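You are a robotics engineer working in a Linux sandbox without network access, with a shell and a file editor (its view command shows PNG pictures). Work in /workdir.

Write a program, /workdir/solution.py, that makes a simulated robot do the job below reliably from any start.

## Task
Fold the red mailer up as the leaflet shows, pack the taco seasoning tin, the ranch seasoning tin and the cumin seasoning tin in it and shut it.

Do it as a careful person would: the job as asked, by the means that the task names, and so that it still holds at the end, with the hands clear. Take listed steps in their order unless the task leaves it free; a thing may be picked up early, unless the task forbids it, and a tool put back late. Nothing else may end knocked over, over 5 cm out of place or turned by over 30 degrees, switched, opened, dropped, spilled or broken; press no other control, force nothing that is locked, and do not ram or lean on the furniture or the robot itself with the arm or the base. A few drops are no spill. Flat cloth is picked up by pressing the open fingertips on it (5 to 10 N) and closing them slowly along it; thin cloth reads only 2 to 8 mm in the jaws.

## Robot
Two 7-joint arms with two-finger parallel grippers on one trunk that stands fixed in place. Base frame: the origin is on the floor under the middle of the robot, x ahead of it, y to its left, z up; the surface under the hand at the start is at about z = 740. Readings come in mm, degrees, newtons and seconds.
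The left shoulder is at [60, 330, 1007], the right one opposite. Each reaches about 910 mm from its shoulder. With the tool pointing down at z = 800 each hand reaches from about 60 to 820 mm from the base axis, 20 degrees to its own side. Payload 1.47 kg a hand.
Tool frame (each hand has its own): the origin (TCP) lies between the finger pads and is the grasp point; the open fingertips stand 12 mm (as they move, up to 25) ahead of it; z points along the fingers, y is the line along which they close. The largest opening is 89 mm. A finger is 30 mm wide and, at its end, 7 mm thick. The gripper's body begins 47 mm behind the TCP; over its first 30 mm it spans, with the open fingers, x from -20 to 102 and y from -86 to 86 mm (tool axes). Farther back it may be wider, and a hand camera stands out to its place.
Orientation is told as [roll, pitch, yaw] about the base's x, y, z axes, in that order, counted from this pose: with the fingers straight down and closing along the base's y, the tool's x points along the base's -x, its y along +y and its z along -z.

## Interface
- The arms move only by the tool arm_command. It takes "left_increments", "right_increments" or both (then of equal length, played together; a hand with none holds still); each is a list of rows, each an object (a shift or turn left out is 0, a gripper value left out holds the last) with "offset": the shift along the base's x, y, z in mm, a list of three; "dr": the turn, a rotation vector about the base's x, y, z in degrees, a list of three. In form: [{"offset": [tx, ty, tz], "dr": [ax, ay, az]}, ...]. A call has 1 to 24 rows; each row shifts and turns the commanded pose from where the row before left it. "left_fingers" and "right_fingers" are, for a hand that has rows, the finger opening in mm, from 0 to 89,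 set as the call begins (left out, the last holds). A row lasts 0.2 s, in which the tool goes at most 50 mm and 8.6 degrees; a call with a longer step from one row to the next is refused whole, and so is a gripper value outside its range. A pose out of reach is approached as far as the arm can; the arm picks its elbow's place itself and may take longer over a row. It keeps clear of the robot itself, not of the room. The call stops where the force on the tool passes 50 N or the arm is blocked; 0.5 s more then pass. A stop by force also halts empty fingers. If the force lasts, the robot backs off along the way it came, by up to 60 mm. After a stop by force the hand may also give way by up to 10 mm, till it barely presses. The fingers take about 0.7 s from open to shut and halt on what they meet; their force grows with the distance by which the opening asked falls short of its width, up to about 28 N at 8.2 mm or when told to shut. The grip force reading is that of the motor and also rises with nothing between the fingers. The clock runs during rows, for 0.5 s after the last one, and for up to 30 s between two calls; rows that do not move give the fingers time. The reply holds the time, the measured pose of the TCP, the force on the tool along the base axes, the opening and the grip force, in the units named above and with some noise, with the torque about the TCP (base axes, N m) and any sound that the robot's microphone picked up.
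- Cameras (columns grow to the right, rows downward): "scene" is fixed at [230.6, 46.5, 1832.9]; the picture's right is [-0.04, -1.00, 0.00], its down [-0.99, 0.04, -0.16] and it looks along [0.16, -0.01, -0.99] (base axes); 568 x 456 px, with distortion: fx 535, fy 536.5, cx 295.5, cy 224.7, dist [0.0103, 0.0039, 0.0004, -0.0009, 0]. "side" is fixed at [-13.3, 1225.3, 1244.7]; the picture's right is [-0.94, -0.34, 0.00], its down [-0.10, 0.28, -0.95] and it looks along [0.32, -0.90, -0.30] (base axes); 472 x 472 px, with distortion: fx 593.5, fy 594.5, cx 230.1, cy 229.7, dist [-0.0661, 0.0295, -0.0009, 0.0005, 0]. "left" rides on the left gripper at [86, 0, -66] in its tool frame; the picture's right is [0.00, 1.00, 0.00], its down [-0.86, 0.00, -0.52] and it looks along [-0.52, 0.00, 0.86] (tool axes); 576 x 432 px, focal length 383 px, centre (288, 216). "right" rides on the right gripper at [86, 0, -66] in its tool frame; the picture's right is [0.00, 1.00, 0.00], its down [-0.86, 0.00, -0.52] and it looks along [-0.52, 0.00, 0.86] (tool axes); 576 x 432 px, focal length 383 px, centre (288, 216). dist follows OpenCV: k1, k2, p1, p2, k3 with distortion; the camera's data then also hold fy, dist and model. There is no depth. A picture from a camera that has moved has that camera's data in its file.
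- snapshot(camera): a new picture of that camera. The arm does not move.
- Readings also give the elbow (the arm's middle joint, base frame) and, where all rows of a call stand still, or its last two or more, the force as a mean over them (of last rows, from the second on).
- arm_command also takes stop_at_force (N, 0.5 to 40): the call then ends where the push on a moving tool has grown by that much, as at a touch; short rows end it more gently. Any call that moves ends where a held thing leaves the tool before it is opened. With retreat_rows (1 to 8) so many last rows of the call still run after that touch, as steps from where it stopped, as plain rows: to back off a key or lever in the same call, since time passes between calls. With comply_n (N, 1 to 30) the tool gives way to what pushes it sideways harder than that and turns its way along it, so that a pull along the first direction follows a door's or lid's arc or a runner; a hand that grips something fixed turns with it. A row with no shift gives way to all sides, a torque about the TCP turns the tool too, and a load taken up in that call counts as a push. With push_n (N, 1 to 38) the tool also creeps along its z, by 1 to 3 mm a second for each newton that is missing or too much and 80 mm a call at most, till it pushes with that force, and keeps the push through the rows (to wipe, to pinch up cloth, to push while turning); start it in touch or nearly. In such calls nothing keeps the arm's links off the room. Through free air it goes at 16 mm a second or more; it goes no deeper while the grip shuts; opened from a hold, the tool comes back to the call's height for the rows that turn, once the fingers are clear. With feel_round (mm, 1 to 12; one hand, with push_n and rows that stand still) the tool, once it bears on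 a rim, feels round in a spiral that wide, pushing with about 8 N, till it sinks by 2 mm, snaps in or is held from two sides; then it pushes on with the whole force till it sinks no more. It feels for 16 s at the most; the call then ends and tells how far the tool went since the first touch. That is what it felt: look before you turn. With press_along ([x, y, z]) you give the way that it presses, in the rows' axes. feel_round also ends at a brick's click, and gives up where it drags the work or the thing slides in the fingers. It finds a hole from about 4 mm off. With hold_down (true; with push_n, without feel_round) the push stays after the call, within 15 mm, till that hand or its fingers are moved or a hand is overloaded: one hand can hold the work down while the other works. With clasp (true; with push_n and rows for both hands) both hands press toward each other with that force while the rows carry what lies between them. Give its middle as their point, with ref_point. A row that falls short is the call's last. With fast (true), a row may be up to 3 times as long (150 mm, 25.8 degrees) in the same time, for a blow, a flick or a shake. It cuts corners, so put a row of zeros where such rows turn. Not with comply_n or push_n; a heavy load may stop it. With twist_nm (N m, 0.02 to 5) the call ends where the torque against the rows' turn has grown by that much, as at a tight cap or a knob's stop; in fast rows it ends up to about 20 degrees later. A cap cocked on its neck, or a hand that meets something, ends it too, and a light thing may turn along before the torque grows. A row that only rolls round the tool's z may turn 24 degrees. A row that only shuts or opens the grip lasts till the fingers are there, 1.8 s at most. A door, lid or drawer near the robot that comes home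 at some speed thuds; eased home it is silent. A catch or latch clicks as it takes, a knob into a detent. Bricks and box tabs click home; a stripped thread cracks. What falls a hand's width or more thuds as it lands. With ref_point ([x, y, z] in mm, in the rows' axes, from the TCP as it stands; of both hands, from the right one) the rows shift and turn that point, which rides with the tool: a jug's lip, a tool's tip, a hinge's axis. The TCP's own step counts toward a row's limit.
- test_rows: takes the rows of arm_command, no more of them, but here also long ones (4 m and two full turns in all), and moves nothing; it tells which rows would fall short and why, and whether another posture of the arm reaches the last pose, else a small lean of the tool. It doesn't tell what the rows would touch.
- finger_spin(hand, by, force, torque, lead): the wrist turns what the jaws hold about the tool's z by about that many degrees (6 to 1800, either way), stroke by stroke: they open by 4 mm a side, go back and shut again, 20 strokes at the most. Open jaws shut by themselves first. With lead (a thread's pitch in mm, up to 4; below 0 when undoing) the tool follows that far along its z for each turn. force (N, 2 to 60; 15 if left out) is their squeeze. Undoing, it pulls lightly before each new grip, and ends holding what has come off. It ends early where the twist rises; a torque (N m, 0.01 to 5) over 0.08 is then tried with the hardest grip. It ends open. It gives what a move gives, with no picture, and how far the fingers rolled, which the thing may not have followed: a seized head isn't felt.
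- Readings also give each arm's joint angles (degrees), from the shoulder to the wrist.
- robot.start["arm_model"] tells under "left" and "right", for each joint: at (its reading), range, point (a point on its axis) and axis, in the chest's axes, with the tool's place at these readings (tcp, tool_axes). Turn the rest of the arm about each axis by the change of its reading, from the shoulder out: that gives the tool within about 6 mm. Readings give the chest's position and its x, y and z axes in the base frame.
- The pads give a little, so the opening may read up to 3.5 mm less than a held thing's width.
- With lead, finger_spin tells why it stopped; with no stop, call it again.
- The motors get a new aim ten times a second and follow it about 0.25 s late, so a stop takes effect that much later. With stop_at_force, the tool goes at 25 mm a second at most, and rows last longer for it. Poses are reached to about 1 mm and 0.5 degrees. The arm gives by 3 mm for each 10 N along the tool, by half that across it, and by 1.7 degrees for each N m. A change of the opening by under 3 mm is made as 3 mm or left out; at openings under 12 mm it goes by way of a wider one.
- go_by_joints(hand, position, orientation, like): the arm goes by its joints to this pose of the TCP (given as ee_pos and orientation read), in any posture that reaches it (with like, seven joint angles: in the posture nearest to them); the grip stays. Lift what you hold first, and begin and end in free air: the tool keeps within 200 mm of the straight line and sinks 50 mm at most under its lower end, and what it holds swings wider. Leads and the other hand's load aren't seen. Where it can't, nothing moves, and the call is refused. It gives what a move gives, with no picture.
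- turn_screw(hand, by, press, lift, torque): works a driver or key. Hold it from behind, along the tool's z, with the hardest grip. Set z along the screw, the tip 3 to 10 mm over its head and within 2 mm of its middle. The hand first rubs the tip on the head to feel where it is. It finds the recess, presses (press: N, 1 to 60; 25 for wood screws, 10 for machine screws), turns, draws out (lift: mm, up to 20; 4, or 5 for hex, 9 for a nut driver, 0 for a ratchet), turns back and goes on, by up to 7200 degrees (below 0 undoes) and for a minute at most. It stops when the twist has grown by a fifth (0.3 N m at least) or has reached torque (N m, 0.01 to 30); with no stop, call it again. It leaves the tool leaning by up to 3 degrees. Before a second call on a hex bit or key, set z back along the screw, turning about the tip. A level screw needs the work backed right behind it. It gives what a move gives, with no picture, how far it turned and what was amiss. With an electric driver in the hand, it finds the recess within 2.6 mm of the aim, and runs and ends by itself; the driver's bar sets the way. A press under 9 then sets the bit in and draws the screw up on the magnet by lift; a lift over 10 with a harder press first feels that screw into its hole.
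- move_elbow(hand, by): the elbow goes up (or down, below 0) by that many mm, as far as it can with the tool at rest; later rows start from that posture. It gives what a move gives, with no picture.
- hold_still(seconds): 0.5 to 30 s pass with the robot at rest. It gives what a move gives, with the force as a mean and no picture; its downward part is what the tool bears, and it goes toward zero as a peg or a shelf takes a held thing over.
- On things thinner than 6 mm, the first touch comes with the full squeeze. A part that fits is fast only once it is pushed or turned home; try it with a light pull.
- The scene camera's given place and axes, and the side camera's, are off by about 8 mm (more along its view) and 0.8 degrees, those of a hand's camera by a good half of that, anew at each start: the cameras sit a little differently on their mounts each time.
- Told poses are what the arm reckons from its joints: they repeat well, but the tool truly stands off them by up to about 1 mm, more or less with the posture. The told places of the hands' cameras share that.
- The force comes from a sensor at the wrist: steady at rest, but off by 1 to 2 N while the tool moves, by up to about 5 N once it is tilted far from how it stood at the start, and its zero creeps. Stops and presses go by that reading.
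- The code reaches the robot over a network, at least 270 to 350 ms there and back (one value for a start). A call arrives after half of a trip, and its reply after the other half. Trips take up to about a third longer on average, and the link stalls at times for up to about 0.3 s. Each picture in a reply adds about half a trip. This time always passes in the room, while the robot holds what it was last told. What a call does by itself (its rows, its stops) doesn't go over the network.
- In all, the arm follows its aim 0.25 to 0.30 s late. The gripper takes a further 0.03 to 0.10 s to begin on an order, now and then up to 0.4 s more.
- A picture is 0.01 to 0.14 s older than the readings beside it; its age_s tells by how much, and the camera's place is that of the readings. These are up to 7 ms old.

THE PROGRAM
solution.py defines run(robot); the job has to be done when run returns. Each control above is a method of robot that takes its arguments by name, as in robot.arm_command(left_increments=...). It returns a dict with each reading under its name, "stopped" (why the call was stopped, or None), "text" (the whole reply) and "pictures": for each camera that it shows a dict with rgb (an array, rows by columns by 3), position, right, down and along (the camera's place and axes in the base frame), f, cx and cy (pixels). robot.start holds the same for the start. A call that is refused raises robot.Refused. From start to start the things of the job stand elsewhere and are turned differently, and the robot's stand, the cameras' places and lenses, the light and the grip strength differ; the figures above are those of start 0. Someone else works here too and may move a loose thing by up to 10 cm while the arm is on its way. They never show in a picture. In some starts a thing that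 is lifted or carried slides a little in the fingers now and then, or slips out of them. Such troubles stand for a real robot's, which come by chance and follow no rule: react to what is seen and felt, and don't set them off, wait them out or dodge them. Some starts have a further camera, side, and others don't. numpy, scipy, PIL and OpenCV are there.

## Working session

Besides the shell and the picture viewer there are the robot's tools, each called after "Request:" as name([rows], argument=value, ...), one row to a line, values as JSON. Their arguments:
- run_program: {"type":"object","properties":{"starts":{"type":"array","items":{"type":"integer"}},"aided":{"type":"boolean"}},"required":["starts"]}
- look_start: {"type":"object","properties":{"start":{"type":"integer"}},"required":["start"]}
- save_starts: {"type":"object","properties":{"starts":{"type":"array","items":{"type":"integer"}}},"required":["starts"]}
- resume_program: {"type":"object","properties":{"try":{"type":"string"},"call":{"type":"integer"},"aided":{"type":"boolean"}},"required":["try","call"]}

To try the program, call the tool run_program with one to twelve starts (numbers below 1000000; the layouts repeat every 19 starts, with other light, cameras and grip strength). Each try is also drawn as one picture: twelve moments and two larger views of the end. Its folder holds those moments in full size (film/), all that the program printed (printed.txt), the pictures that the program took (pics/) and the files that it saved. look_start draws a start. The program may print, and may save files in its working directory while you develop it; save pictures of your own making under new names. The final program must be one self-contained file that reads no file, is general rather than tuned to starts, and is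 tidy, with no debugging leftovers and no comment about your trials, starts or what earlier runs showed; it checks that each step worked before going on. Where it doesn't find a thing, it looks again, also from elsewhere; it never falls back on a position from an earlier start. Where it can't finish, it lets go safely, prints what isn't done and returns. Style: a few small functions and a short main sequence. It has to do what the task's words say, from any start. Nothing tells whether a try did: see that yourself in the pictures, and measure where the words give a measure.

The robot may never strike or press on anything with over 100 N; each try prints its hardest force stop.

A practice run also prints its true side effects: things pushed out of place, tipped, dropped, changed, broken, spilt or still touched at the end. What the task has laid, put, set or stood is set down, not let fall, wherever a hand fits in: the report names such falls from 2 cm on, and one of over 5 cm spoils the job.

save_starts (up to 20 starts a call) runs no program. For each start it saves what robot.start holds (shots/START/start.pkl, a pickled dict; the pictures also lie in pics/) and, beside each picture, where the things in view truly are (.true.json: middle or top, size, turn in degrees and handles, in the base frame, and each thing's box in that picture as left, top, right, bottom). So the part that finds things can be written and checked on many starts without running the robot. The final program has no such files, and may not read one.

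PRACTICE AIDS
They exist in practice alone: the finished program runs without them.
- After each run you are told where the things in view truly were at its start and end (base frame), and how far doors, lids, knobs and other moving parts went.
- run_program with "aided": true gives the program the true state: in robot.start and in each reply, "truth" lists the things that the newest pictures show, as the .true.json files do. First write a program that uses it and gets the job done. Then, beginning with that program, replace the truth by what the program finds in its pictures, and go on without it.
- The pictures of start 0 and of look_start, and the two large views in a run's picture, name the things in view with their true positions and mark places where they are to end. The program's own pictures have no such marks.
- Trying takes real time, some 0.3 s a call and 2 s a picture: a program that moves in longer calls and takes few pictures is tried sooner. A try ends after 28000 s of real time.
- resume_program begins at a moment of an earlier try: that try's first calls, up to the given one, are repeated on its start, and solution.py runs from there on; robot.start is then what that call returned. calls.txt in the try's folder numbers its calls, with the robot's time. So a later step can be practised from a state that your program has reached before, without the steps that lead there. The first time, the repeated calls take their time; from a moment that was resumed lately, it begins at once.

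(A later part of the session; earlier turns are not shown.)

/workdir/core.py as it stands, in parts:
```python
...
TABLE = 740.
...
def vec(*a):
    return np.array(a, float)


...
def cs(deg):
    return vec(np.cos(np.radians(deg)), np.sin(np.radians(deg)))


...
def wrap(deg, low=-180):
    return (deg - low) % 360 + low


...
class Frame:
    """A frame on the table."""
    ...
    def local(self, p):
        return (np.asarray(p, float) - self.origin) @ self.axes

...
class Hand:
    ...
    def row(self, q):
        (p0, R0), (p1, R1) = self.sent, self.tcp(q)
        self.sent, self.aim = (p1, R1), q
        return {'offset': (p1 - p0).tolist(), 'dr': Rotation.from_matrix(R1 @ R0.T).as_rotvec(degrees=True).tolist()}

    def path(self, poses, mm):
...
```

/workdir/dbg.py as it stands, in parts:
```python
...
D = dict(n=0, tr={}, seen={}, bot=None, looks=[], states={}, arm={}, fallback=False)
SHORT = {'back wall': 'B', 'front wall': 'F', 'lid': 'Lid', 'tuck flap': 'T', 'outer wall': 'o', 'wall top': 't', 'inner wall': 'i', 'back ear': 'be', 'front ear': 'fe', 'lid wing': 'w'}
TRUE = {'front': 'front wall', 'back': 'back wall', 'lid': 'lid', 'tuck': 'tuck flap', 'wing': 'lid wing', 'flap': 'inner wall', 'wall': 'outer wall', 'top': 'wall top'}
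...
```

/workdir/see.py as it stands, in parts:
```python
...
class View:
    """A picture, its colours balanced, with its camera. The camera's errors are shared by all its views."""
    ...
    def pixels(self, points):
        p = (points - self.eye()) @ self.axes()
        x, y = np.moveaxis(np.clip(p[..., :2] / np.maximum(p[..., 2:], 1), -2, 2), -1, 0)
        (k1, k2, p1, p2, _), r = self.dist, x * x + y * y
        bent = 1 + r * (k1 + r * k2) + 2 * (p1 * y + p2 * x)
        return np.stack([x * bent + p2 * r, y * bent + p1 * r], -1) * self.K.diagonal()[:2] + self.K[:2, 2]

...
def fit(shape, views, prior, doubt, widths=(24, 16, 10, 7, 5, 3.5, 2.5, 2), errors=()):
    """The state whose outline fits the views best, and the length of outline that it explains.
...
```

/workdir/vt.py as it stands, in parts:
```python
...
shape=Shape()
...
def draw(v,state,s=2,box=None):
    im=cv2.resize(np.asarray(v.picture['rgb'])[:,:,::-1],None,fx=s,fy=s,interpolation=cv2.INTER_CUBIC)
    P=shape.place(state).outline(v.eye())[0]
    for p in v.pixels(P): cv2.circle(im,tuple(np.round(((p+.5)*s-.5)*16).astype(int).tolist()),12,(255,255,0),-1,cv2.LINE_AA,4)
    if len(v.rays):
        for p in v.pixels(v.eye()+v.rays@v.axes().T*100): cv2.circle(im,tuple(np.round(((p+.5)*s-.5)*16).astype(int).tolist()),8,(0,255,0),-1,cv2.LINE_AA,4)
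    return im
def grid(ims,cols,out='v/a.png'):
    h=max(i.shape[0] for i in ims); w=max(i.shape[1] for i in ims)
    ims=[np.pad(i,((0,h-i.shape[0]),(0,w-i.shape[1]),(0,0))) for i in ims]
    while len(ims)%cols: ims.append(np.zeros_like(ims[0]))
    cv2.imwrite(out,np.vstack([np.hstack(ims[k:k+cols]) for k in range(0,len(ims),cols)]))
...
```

```bash
cd /workdir && cat > lk.py <<'E'
from vt import *
from PIL import Image
def load(run):
    states,looks,arm=pickle.load(open(f'runs/{run}/dbg.pkl','rb'))
    pics=[p for p in sorted(glob.glob(f'runs/{run}/pics/*.png')) if '/000_' not in p]
    n=max(max(l['calls']) for l in looks); snaps=[c for c in range(1,n+1) if c not in arm]
    return looks,dict(zip(snaps,pics))
def views(l,files):
    V=[]
    for c,cam in zip(l['calls'],('scene','left','right')):
        f=files[c]; assert cam in f,(f,cam)
        j=json.load(open(f[:-4]+'.json')); j=j.get('camera',j) if isinstance(j.get('camera'),dict) else j
        j={k:(np.array(v) if isinstance(v,list) else v) for k,v in j.items()}; j['rgb']=np.array(Image.open(f).convert('RGB'))
        V.append(View(j,l['gains'][cam],l['errors'][cam]))
    return V
def tframe(l):
    m=l['truth'].get('red mailer'); return m and Frame(*(np.array(m['centre'][:2])-61.5*(1-cs(m['tilt'])[0])*cs(m['yaw']+90)),m['yaw'])
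def err(l,s):
    T=tframe(l); return np.r_[T.local(vec(*s[:2],TABLE))[:2],wrap(s[2]-T.yaw)]
if __name__=='__main__':
    im=[]
    for a in sys.argv[1:]:
        run,call=a.split(':'); L,F=load(run); l=[x for x in L if x['calls'][-1]==int(call)][0]; V=views(l,F)
        print(a,err(l,l['state']).round(1),dict(zip(shape.names,l['state'][3:].round().tolist())))
        for k,v in enumerate(V):
            o=draw(v,l['state'],3 if k==0 else 1)
            if k==0:
                c=(v.pixels(vec(*l['state'][:2],TABLE+80))*3).astype(int); o=o[max(0,c[1]-216):c[1]+216,c[0]-288:c[0]+288]
            im.append(o)
    grid(im,3)
E
cat runs/050_start15/pics/004_scene.json | head -c 600; python3 lk.py 050_start15:351 050_start4:293 050_start0:322
```

```text
050_start15:351 [-4.2 -0.7 -0. ] {'base': 3.0, 'front': 90.0, 'back': 93.0, 'lid': -7.0, 'tuck': 2.0, 'left front ear': 90.0, 'left back ear': 90.0, 'left wing': 0.0, 'left wall': 90.0, 'left top': 90.0, 'left flap': 90.0, 'right front ear': 90.0, 'right back ear': 90.0, 'right wing': 87.0, 'right wall': 90.0, 'right top': 90.0, 'right flap': 90.0}
050_start4:293 [ 1.2  6.7 -0.2] {'base': -0.0, 'front': 86.0, 'back': 94.0, 'lid': -18.0, 'tuck': 0.0, 'left front ear': 90.0, 'left back ear': 90.0, 'left wing': 0.0, 'left wall': 90.0, 'left top': 90.0, 'left flap': 90.0, 'right front ear': 90.0, 'right back ear': 90.0, 'right wing': -0.0, 'right wall': 90.0, 'right top': 90.0, 'right flap': 90.0}
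050_start0:322 [0.7 4.4 0.4] {'base': -0.0, 'front': 95.0, 'back': 93.0, 'lid': -18.0, 'tuck': 1.0, 'left front ear': 90.0, 'left back ear': 90.0, 'left wing': 0.0, 'left wall': 90.0, 'left top': 90.0, 'left flap': 90.0, 'right front ear': 90.0, 'right back ear': 90.0, 'right wing': -1.0, 'right wall': 90.0, 'right top': 90.0, 'right flap': 90.0}cat: runs/050_start15/pics/004_scene.json: No such file or directory
```

View /workdir/v/a.png

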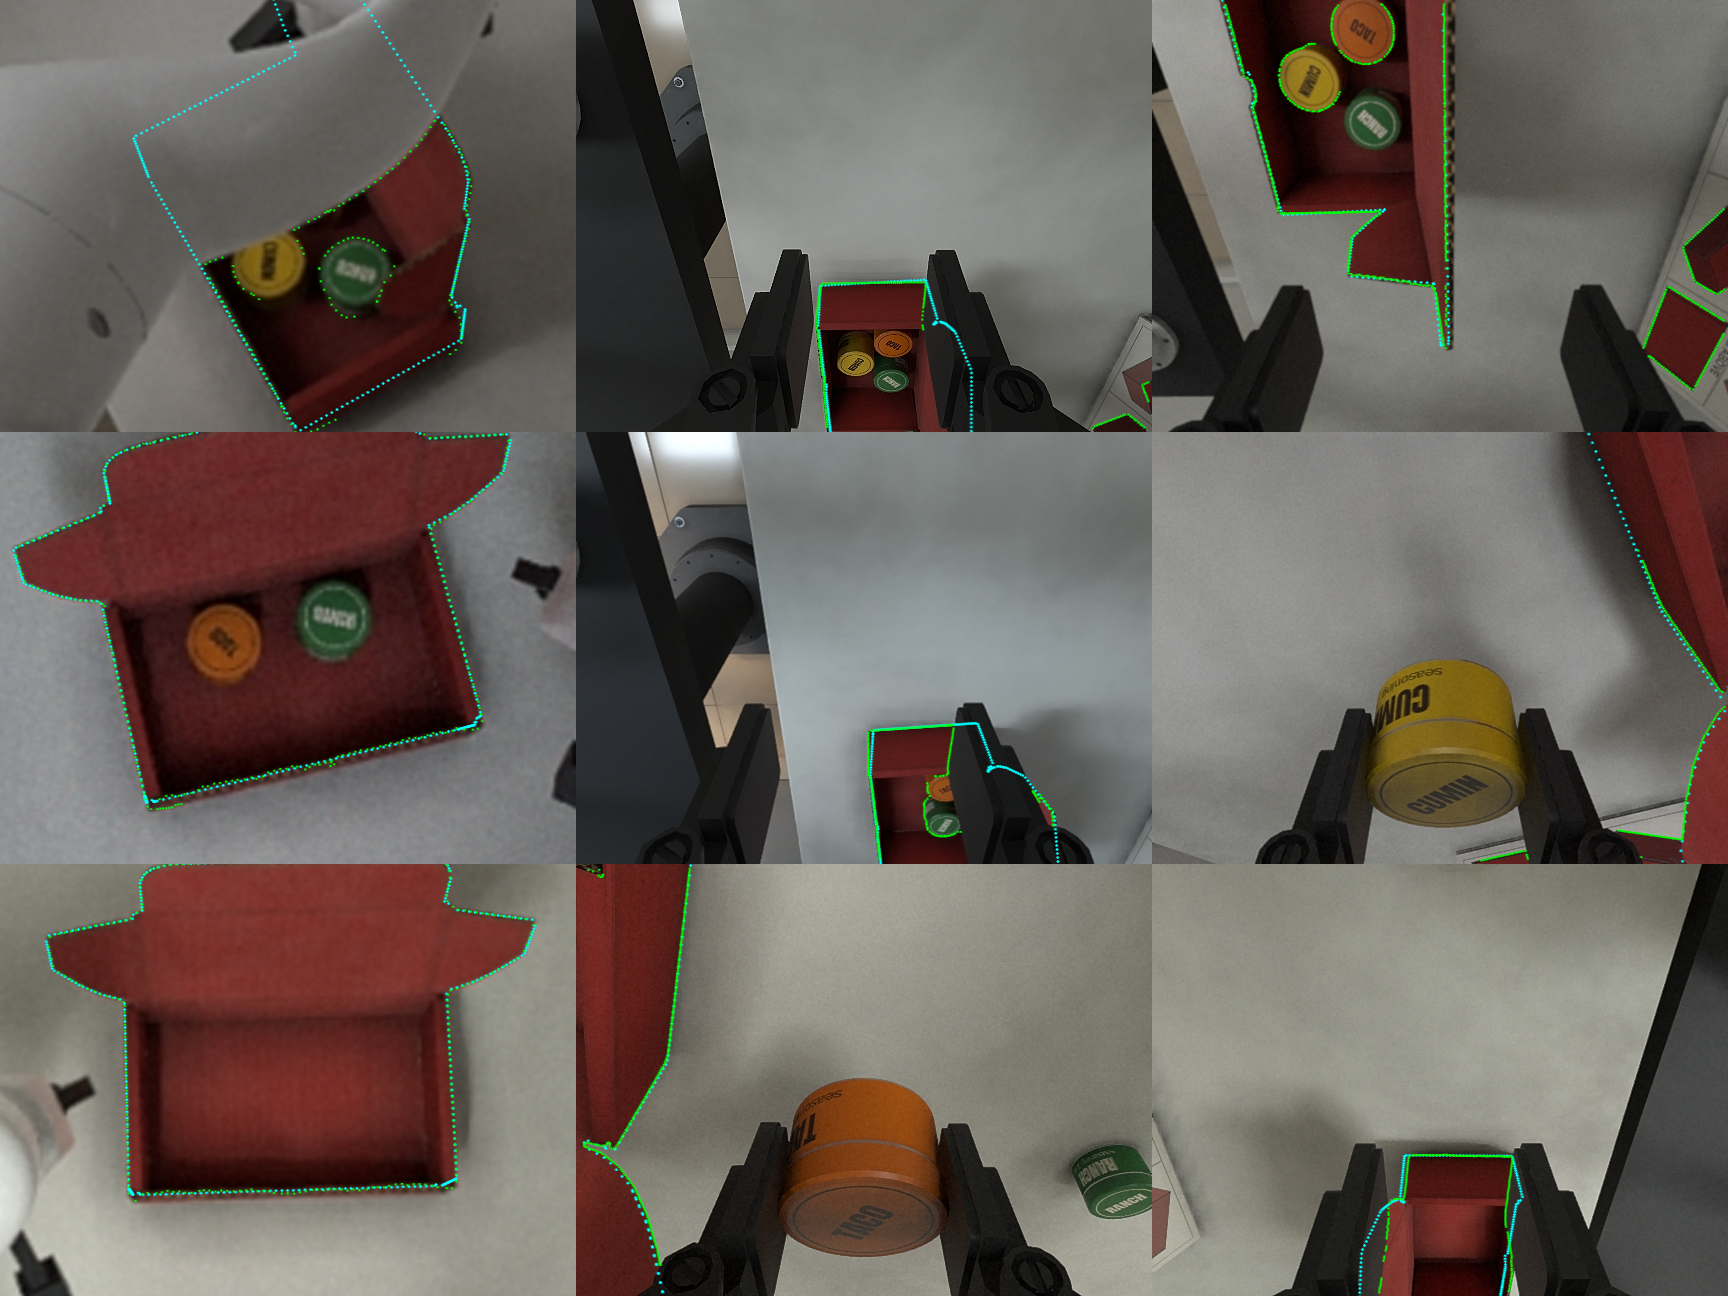

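```bash
cd /workdir && cat > lk2.py <<'E'
from lk import *
from multiprocessing import Pool
N=shape.names
def job(run):
    L,F=load(run); out=[]
    for l in L:
        g=l['guesses'][0][1]
        if g[3+N.index('left wall')]<80 or not tframe(l): continue
        V=views(l,F); row=[run,l['calls'][-1],err(l,l['state'])]
        for mode in (1,2):
            best=[]
            for trust,g in l['guesses']:
                g=g.copy(); d=l['doubt'].copy(); g[3]=0; g[4]=g[5]=90
                if mode==2: d[4]=d[5]=.5
                s,n=fit(shape,V,g,d); best.append((trust*n,s))
            s=max(best,key=lambda b:b[0])[1]; row.append(err(l,s))
        out.append(row)
    return out
if __name__=='__main__':
    R=sum(Pool(4).map(job,[os.path.basename(p) for p in sorted(glob.glob('runs/050_*')) if 'start14' not in p]),[])
    for k in (2,3,4):
        E=np.array([r[k] for r in R]); print(k,len(E),'mean',E.mean(0).round(2),'sd',E.std(0).round(2),'max',abs(E).max(0).round(1),'>2.5:',(abs(E[:,:2]).max(1)>2.5).sum())
    for r in R:
        if max(abs(e[:2]).max() for e in r[2:])>2.5: print(r[0],r[1],*[e.round(1) for e in r[2:]])
E
nproc; time python3 lk2.py
```

```text
2
2 161 mean [0.21 0.16 0.01] sd [1.   1.31 0.37] max [5.  6.7 1.1] >2.5: 10
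3 161 mean [0.29 0.55 0.  ] sd [0.64 1.32 0.35] max [1.7 6.1 1. ] >2.5: 12
4 161 mean [ 0.28  0.34 -0.  ] sd [0.64 0.71 0.36] max [1.7 2.7 1.1] >2.5: 2
050_start0 322 [0.7 4.4 0.4] [0.7 4.2 0.4] [0.8 2.6 0.6]
050_start0 337 [0.8 4.3 0.4] [0.9 4.1 0.4] [0.9 2.7 0.6]
050_start0 369 [1.  0.1 0.2] [1.2 3.  0.2] [ 1.2 -0.   0.3]
050_start0 392 [0.4 4.8 0.7] [0.1 5.1 0.6] [0.2 1.7 0.7]
050_start0 398 [ 1.1  4.7 -0.1] [ 0.8  4.9 -0.2] [ 0.7  1.  -0.2]
050_start0 414 [ 0.5 -1.2  0.5] [0.2 3.6 0.3] [0.2 0.2 0.4]
050_start12 384 [ 1.   0.9 -0.7] [0.2 6.1 0.2] [0.3 0.7 0. ]
050_start15 351 [-4.2 -0.7 -0. ] [-1.5 -0.4 -0.2] [-1.6 -0.3 -0.2]
050_start15 357 [-5.  -0.4  0.4] [-1.6 -0.  -0.1] [-1.7  0.1 -0.1]
050_start15 364 [-4.1 -1.7  0.3] [-0.6 -0.6 -0.2] [-0.6 -0.5 -0.1]
050_start4 293 [ 1.2  6.7 -0.2] [ 1.2  5.8 -0.2] [ 1.2  1.3 -0.2]
050_start4 350 [ 0.9  3.8 -0.1] [ 0.9  5.2 -0.1] [ 0.9  1.  -0. ]
050_start8 313 [ 0.7 -0.6  0.3] [0.8 2.7 0.3] [0.7 1.  0.2]
050_start8 354 [ 0.8 -0.2  0.1] [1.1 2.9 0.2] [1.  0.1 0.1]
050_start8 376 [ 0.3 -0.3  0.1] [0.1 3.8 0.1] [0.  0.1 0.2]
050_start8 398 [ 0.5 -2.5  0.3] [ 0.3 -0.7  0.2] [ 0.2 -0.2  0.2]
real	0m23.971s
user	0m46.795s
sys	0m0.342s
```

```bash
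cd /workdir && cat > lk3.py <<'E'
from lk import *
from multiprocessing import Pool
N=shape.names
TRUE={'front':'front wall','back':'back wall','lid':'lid','tuck':'tuck flap','wing':'lid wing'}
def job(run):
    L,F=load(run); out=[]
    for l in L:
        g=l['guesses'][0][1]
        if g[3+N.index('left wall')]<80 or not any(k.split()[-1] in('wing','tuck','lid') for k in l['checked']): continue
        V=views(l,F); best=[]
        for trust,g in l['guesses']:
            g=g.copy(); d=l['doubt'].copy(); g[3]=0; g[4]=g[5]=90; d[4]=d[5]=.5
            for w in ('left wing','right wing'):
                if w not in l['checked'] and g[3+N.index(w)]>60: g[3+N.index(w)]=90
            s,n=fit(shape,V,g,d); best.append((trust*n,s))
        s=max(best,key=lambda b:b[0])[1]
        for k in l['checked']:
            w=k.split(); t=l['truth'].get('red mailer '+' '.join(w[:-1]+[TRUE.get(w[-1],w[-1])]),{}).get('now')
            out.append((k,run[9:],round(l['state'][3+N.index(k)]),round(s[3+N.index(k)]),t,s[6].round()))
    return out
if __name__=='__main__':
    R=sum(Pool(2).map(job,[os.path.basename(p) for p in sorted(glob.glob('runs/050_*')) if 'start14' not in p]),[])
    for k in sorted({r[0] for r in R}): print(k,' '.join('%s:%d>%d/%s'%r[1:5]+('[%d]'%r[5] if 'wing' in k else '') for r in R if r[0]==k))
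E
python3 lk3.py
```

```text
left wing 0:93>96/92.1[-3] 10:96>92/91.6[-4] 11:80>78/91.4[-1] 12:82>81/90.2[-3] 15:77>80/89.1[-2] 18:94>95/92.8[-3] 3:95>93/92.3[-3] 4:84>83/92.3[-2] 6:90>85/90.8[-4] 8:95>95/91.5[-2] 9:96>94/91.6[-4]
lid 0:-15>-14/-13.5 0:-11>-7/-9.4 0:-17>-17/-18.3 0:89>89/None 10:-14>-15/-13.4 10:-6>-7/-9.2 10:-21>-18/-17.8 10:88>89/None 11:-14>-15/-13.5 11:-5>-6/-8.7 11:-16>-17/-18.4 11:87>89/None 12:-10>-14/-13.4 12:-5>-8/-9.9 12:-14>-17/-18.1 12:87>86/None 15:-14>-14/-13.1 15:-7>-7/-9.0 15:-21>-17/-18.0 15:88>88/None 18:-14>-14/-13.6 18:-7>-8/-9.3 18:-19>-17/-18.2 18:89>89/None 3:-15>-15/-13.9 3:-7>-7/-9.3 3:-18>-17/-17.4 3:88>88/None 4:-15>-15/-14.0 4:-7>-7/-9.5 4:-18>-17/-18.0 4:88>88/None 6:-13>-14/-13.3 6:-5>-7/-9.0 6:-17>-14/-17.4 6:-14>-17/-17.4 6:-20>-20/-20.9 6:89>88/None 8:-14>-14/-13.3 8:-7>-7/-9.1 8:-18>-17/-18.1 8:88>88/None 9:-14>-15/-13.8 9:-8>-8/-9.7 9:-20>-17/-18.1 9:89>87/None
right wing 0:96>98/91.8[-2] 10:78>77/91.4[-2] 11:94>93/90.8[-2] 12:95>94/90.7[-4] 15:77>79/90.5[-3] 18:94>95/91.4[-2] 3:84>83/90.5[-3] 4:93>93/91.5[-4] 6:93>93/90.8[-3] 8:82>82/91.5[-3] 9:80>80/91.6[-3]
tuck 0:51>50/53.1 0:90>90/None 10:52>52/53.3 10:90>90/None 11:50>51/53.6 11:90>90/None 12:54>53/53.0 12:90>90/None 15:50>51/53.2 15:90>90/None 18:52>51/53.3 18:90>90/None 3:50>49/53.1 3:90>90/None 4:51>52/53.5 4:90>90/None 6:36>50/52.9 6:65>66/56.4 6:90>90/None 8:53>51/53.4 8:91>90/None 9:51>50/53.1 9:90>90/None
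```

```bash
cd /workdir && grep -E " roll |lock_side|clamp_side| end " runs/050_start3/printed.txt | sed -E 's/ (B|F|Lbe|Lfe|Rbe|Rfe|Rw|Lw|Lid|T)=-?[0-9]+//g' | cut -c1-150 | head -40; tail -30 runs/050_start3/printed.txt | cut -c1-200 | tail -4; ls runs/050_start3
```

```text
229 455s roll 76.4 L(-95.4,-8.3,55.3)F(0.2,-0.2,1.4) R(98.7,1.1,2.3)F(3.2,-1.3,23.2) Li=42 Lo=88 Lt=67
230 457s roll 52.4 L(-88.9,-8.3,39.0)F(0.7,-0.7,0.9) R(98.6,1.1,2.3)F(2.6,-0.2,22.5) Li=41 Lo=88 Lt=87
231 459s roll 39.6 L(-94.5,-8.2,10.6)F(1.4,-1.5,0.6) R(98.5,1.2,2.3)F(2.4,0.1,21.9) Li=59 Lo=89 Lt=98
232 460s roll 28.0 L(-93.3,-8.6,11.0)F(6.0,-0.3,-0.5) R(97.5,1.1,2.3)F(1.3,-0.5,21.3) Li=63 Lo=89 Lt=98 box(-2,1)/-1 tilt1
233 462s roll 9.7 L(-103.4,-8.3,11.2)F(-4.5,-2.0,3.1) R(96.7,1.1,2.4)F(-0.9,0.4,19.9) Li=108 Lo=90 Lt=72 box(-2,1)/-1
234 465s roll 14.4 L(-99.7,8.1,15.7)F(-1.1,-0.4,2.2) R(98.9,1.1,2.4)F(0.3,-1.2,22.8) Li=98 Lo=90 Lt=81
235 467s == lock_side True L(-100.1,-0.4,30.4)F(0.0,0.0,0.0) R(98.9,1.1,2.4)F(0.6,-1.6,22.5) Li=98 Lo=90 Lt=81
244 476s == clamp_side True L(-101.3,-0.6,2.8)F(-2.0,-2.7,18.2) R(99.0,0.7,2.4)F(0.0,0.6,21.8) Li=99 Lo=90 Lt=82
269 529s roll 76.0 R(94.7,-7.3,54.7)F(-0.6,1.3,1.4) L(-100.0,-0.5,2.9)F(-2.4,-1.1,18.9) Li=99 Lo=90 Lt=82 Ri=44 Ro=89 Rt=64
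270 531s roll 51.9 R(88.6,-7.5,39.3)F(-0.6,0.3,1.9) L(-99.9,-0.5,2.9)F(-3.0,0.1,21.1) Li=99 Lo=90 Lt=82 Ri=43 Ro=89 Rt=85
271 533s roll 40.5 R(93.9,-7.5,10.8)F(-1.8,0.5,0.3) L(-99.8,-0.5,2.9)F(-2.2,-1.0,18.2) Li=99 Lo=90 Lt=82 Ri=58 Ro=89 Rt=98
272 535s roll 27.6 R(93.3,-7.6,10.7)F(-6.9,0.8,0.1) L(-99.0,-0.3,3.1)F(-1.6,-0.6,20.0) Li=99 Lo=90 Lt=82 Ri=65 Ro=89 Rt=97
273 536s roll 9.7 R(102.3,-7.6,11.0)F(4.8,-1.5,5.0) L(-98.2,-0.1,3.0)F(0.2,1.1,18.7) Li=99 Lo=90 Lt=82 Ri=107 Ro=90 Rt=73 box(2,1)/-0
274 540s roll 15.3 R(99.0,8.1,15.6)F(-0.3,-0.3,3.3) L(-100.2,-0.5,3.0)F(-0.3,-0.9,18.7) Li=99 Lo=90 Lt=82 Ri=98 Ro=90 Rt=82
275 542s == lock_side True R(99.4,0.4,30.6)F(0.0,0.0,0.0) L(-100.3,-0.6,3.0)F(-0.9,0.5,21.3) Li=99 Lo=90 Lt=82 Ri=98 Ro=90 Rt=82
413 811s end L(-333.5,-49.6,259.4)F(0.2,-0.2,0.2) R(326.1,-71.1,259.7)F(0.0,0.0,0.0) Li=97 Lo=90 Lt=82 Ri=97 Ro=90 Rt=82
406   look (439.9,-1.8,271.8) by (0.8,2.7,0.4) len (1389,1023,1389) lid=88/None tuck=90/None err(0.8,-1.1,-0.2)
406 800s == shut_lid True R(198.8,-24.6,170.2)F(-0.1,0.4,0.0) L(-220.5,-21.2,170.0)F(0.0,0.0,0.0) Lfe=90 Li=97 Lw=92 Lo=90 Lt=82 Rbe=90 Rfe=90 Ri=97 Rw=90 Ro=90 Rt=82
The mailer is folded, packed and shut.
413 811s end L(-333.5,-49.6,259.4)F(0.2,-0.2,0.2) R(326.1,-71.1,259.7)F(0.0,0.0,0.0) Lfe=90 Li=97 Lw=92 Lo=90 Lt=82 Rbe=90 Rfe=90 Ri=97 Rw=90 Ro=90 Rt=82
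calls.txt
dbg.pkl
film
film.png
pics
printed.txt
solution.py
```

```bash
cd /workdir && cat prep.py
```

```text
# ---------------------------------------------------------------- the tins

def find_tin(bot, name, views):
    """Note where a tin stands. If the views don't show it well, look from elsewhere."""
    for az in (0, -50, 215, 120, None):
        share, xy = max(spot_tin(view, name, bot.edge) for view in views)
        if share > .6:
            bot.tins[name] = vec(*xy)
            found(bot, name, share)
            return
        if az is not None:
            park(*bot.hands, az=az)
            views = bot.eyes.views()
    raise Failed(f'the {name} tin was not found')


def room(bot, name, points):
    """How far the points are from the other tins."""
    return cdist(points, [xy for other, xy in bot.tins.items() if other != name]).min()


def reach(hand, xy, z, lean, swing=50):
    """A pose over xy with the camera turned toward the robot and the hand leaning that way, clear of the lid."""
    az = heading(hand.shoulder[:2] - xy) - swing * hand.side
    return np.r_[xy, TABLE + z, az, lean * cs(az)]


def astride_tin(hand, name, xy, lean):
    poses = [reach(hand, xy, 16, lean, swing) for swing in (50, 80, 110, 140)]
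    return max(poses, key=lambda q: min(52, room(hand.bot, name, xy + np.outer([-42, 42], cs(q[3] + 90)))))


def round_mailer(hand, q, z, lean):
    """The way to q at a height, out along the hand's own side of the mailer."""
    place = hand.bot.place.seen_by(hand)
    corners = [place.point(np.maximum(place.local(p[:3]), (300, -999, 0))) for p in (hand.aim, q)]
    return [at_least(hand.aim, z), *[reach(hand, p[:2], z, lean) for p in corners], at_least(q, z)]


def lower(hand, q):
    """Go down to q, gently. Returns by how much the hand fell short of it."""
    try:
        hand.go(q, mm=5, rest=1, stop_at_force=14)
    except Stopped as why:
        if 'held thing' in str(why):
            raise
    return hand.tip()[2] - q[2]


def pick_up(bot, name):
    """Take a tin with the hand on its side. Returns that hand and its lean."""
    for _ in range(5):
        hand = bot.left if bot.tins[name][1] > 0 else bot.right
        lean = np.interp(norm(hand.shoulder[:2] - bot.tins[name]), [690, 760], [12, 22])
        park(hand.other)
        hand.free(*round_mailer(hand, astride_tin(hand, name, bot.tins[name], lean), 110, lean), opening=76)
        find_tin(bot, name, [bot.eyes.view(hand.name)])
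        if norm(hand.aim[:2] - bot.tins[name]) > 25:
            continue
        grasp = astride_tin(hand, name, bot.tins[name], lean)
        hand.free(at_least(grasp, 60), at_least(grasp, 44))
        if lower(hand, grasp) < 6:
            hand.go(grasp, opening=0, rest=3)
            log('tin %.1f' % hand.width(), hand)
            if 38 < hand.width() < 50:
                hand.carrying = True
                return hand, lean
        hand.free(hand.here(), hand.here(), at_least(hand.here(), 110), opening=76)
    raise Failed(f'the {name} tin could not be picked up')


def set_down(hand, q, opening):
    hand.free(raised(q, 12))
    short = lower(hand, q)
    log('tin down %.1f' % hand.width(), hand)
    if short > 15:
        raise Stopped('something is in the way of the tin')
    hand.go(hand.here(), opening=opening, rest=2)


def to_the_side(hand, name, lean):
    bot, place = hand.bot, hand.bot.place.seen_by(hand)
    spots = [place.point((u, v, 0))[:2] for u, v in ((430, 20), (430, 115), (345, 235), (430, -60), (430, 210), (345, 330))]
    xy = max(spots, key=lambda xy: min(85, room(bot, name, [xy])) * clear_of_work(bot, xy))
    q = astride_tin(hand, name, xy, lean)
    hand.free(raised(hand.aim, 45), raised(q, 45))
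    set_down(hand, raised(q, .5), 70)


def into_the_box(hand, name, lean):
    bot = hand.bot
    hand.free(*round_mailer(hand, reach(hand, hand.at((190, -20, 0))[:2], 98, lean), 61, lean))
    look(hand)
    spot = max(((-36, 26, 19.5), (36, 26, 19.5), (0, -19, 19.5)), key=lambda p: min(54, room(bot, name, [bot.box.point(p)[:2]])))
    q = hand.at(np.multiply(spot, (hand.side, 1, 1)), 270, (0, -lean))
    hand.free(at_least(q, 98))
    if hand.width() < 30:
        raise Stopped('the tin has left the fingers')
    set_down(hand, q, 55)


def in_the_box(bot, xy):
    return (np.abs(bot.box.local(np.r_[xy, TABLE])[:2]) < (95, 60)).all()


def move_tin(bot, name, carry, arrived):
    """Carry a tin till it is seen to have arrived; one that slips out is looked for and taken again."""
    for _ in range(5):
        if arrived(bot, bot.tins[name]):
            return
        hand, lean = pick_up(bot, name)
        try:
            carry(hand, name, lean)
        except Stopped as why:
            print(f'{name} tin: {why}')
            bot.wait(.5)
            if hand.width() > 30:
                raise
        hand.carrying = False
        hand.free(at_least(hand.aim, 135), opening=max(55, hand.opening))
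        find_tin(bot, name, [bot.eyes.view(hand.name)])
    raise Failed(f'the {name} tin did not get to its place')


# ---------------------------------------------------------------- finding the things and making room

MIDDLE = vec(0, 53, 0)          # of the flat blank


def survey(bot):
    """Find the blank, the table's edge and the tins. Views of the blank from all round give the cameras' errors."""
    eyes = bot.eyes
    for _ in range(3):
        park(*bot.hands, az=225)
        views = eyes.views()
        first = eyes.find_blank(views[:1])
        above = Frame(*np.clip(first.point(MIDDLE)[:2] if first else (450, 0), (400, -60), (500, 60)), -90)
        for way in ([((130, -90, 170), 250)], [((200, 0, 200), 160), ((130, 110, 170), 70)]):
            bot.free({hand: [above.seen_by(hand).pose(*place) for place in way] for hand in bot.hands})
            views += [eyes.view(hand.name) for hand in bot.hands]
        park(*bot.hands)
        views = eyes.views() + views
        last = eyes.find_blank(views[:1])
        if first and last and norm(first.point(MIDDLE) - last.point(MIDDLE)) < 8 and abs(wrap(first.yaw - last.yaw)) < 2:
            bot.box = eyes.find_blank(views, calibrate=True)
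            break
    if not bot.box:
        raise Failed('the blank was not found')
    bot.edge = table_edge(views, bot.box.origin[0] - 60)
    bot.place = Frame(min(bot.edge + 165, 445), 0, -90)
    surveyed(bot, views)
    for name in TINS:
        find_tin(bot, name, views)


def between(a, b, share):
    yaw = a.yaw + share * wrap(b.yaw - a.yaw)
    return Frame(*(a.point(MIDDLE) * (1 - share) + b.point(MIDDLE) * share - turn(Z, yaw) @ MIDDLE)[:2], yaw)


def next_stop(bot, box):
    """Where the next pull is to take the blank. Wide turns are made where there is most room."""
    angle, pivot = wrap(bot.place.yaw - box.yaw), vec(np.clip(bot.edge + 218, 432, 500), 0, TABLE)
    if abs(angle) < 45:
        return bot.place
    yaw = box.yaw + 45 * np.sign(angle) * (norm(box.point(MIDDLE) - pivot) < 40)
    return Frame(*(pivot - turn(Z, yaw) @ MIDDLE)[:2], yaw)


def clear_of_work(bot, xy):
    """Is a tin at xy out of the way of the blank and of the hands that fold it, and within easy reach?"""
    box, swept = bot.box, []
    for _ in range(60):
        swept.append(box.point(bot.eyes.shape.edges[::6, 0])[:, :2])
        box = between(box, next_stop(bot, box), .25)
    u, v = abs(xy[1]), xy[0] - bot.place.origin[0]
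    beside = (u > 400 or v > 185) and (u > 205 or v > 350)
    return beside and np.hypot(u - 330, xy[0] - 60) < 690 and cdist([xy], np.concatenate(swept)).min() > 55


def drag(bot, goal):
    """Pull the flat blank along under the fingertips of both hands. They slip a little, so they go a little farther."""
    box = bot.box
    angle = wrap(goal.yaw - box.yaw)

    def spot(hand, share):
        az = -90 * hand.side + angle * (share - .5)
        return np.r_[between(box, goal, share).point((0, 25, 0)) + np.r_[130 * cs(az), 0], az + 30 * hand.side, 9 * cs(az)]
    bot.free({h: [at_least(h.aim, 50), raised(spot(h, 0), 50)] for h in bot.hands}, opening=0, rest=2)
    look(bot.right)
    if norm(bot.box.origin - box.origin) > 15 or abs(wrap(bot.box.yaw - box.yaw)) > 8:
        return
    bot.free({h: [raised(spot(h, 0), 10.5)] for h in bot.hands})
    shares = steps(0, 1.2, 1 / max(abs(angle) / 4, norm(goal.origin - box.origin) / 12, 2))
    try:
        press(bot.hands, 6)
        bot.go({h: [h.aim + spot(h, share) - spot(h, 0) for share in shares] for h in bot.hands}, rest=1)
    except Stopped as why:
        print(f'drag: {why}')
    let_up(bot.hands, 50)
    look(bot.right)


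def lay_out(bot):
    """Lay the blank square in front of the robot, its lid away from it."""
    for _ in range(16):
        if norm(bot.box.origin - bot.place.origin) < 15 and abs(wrap(bot.box.yaw - bot.place.yaw)) < 3.5:
            return
        drag(bot, next_stop(bot, bot.box))
    raise Failed('the blank could not be laid square')
```

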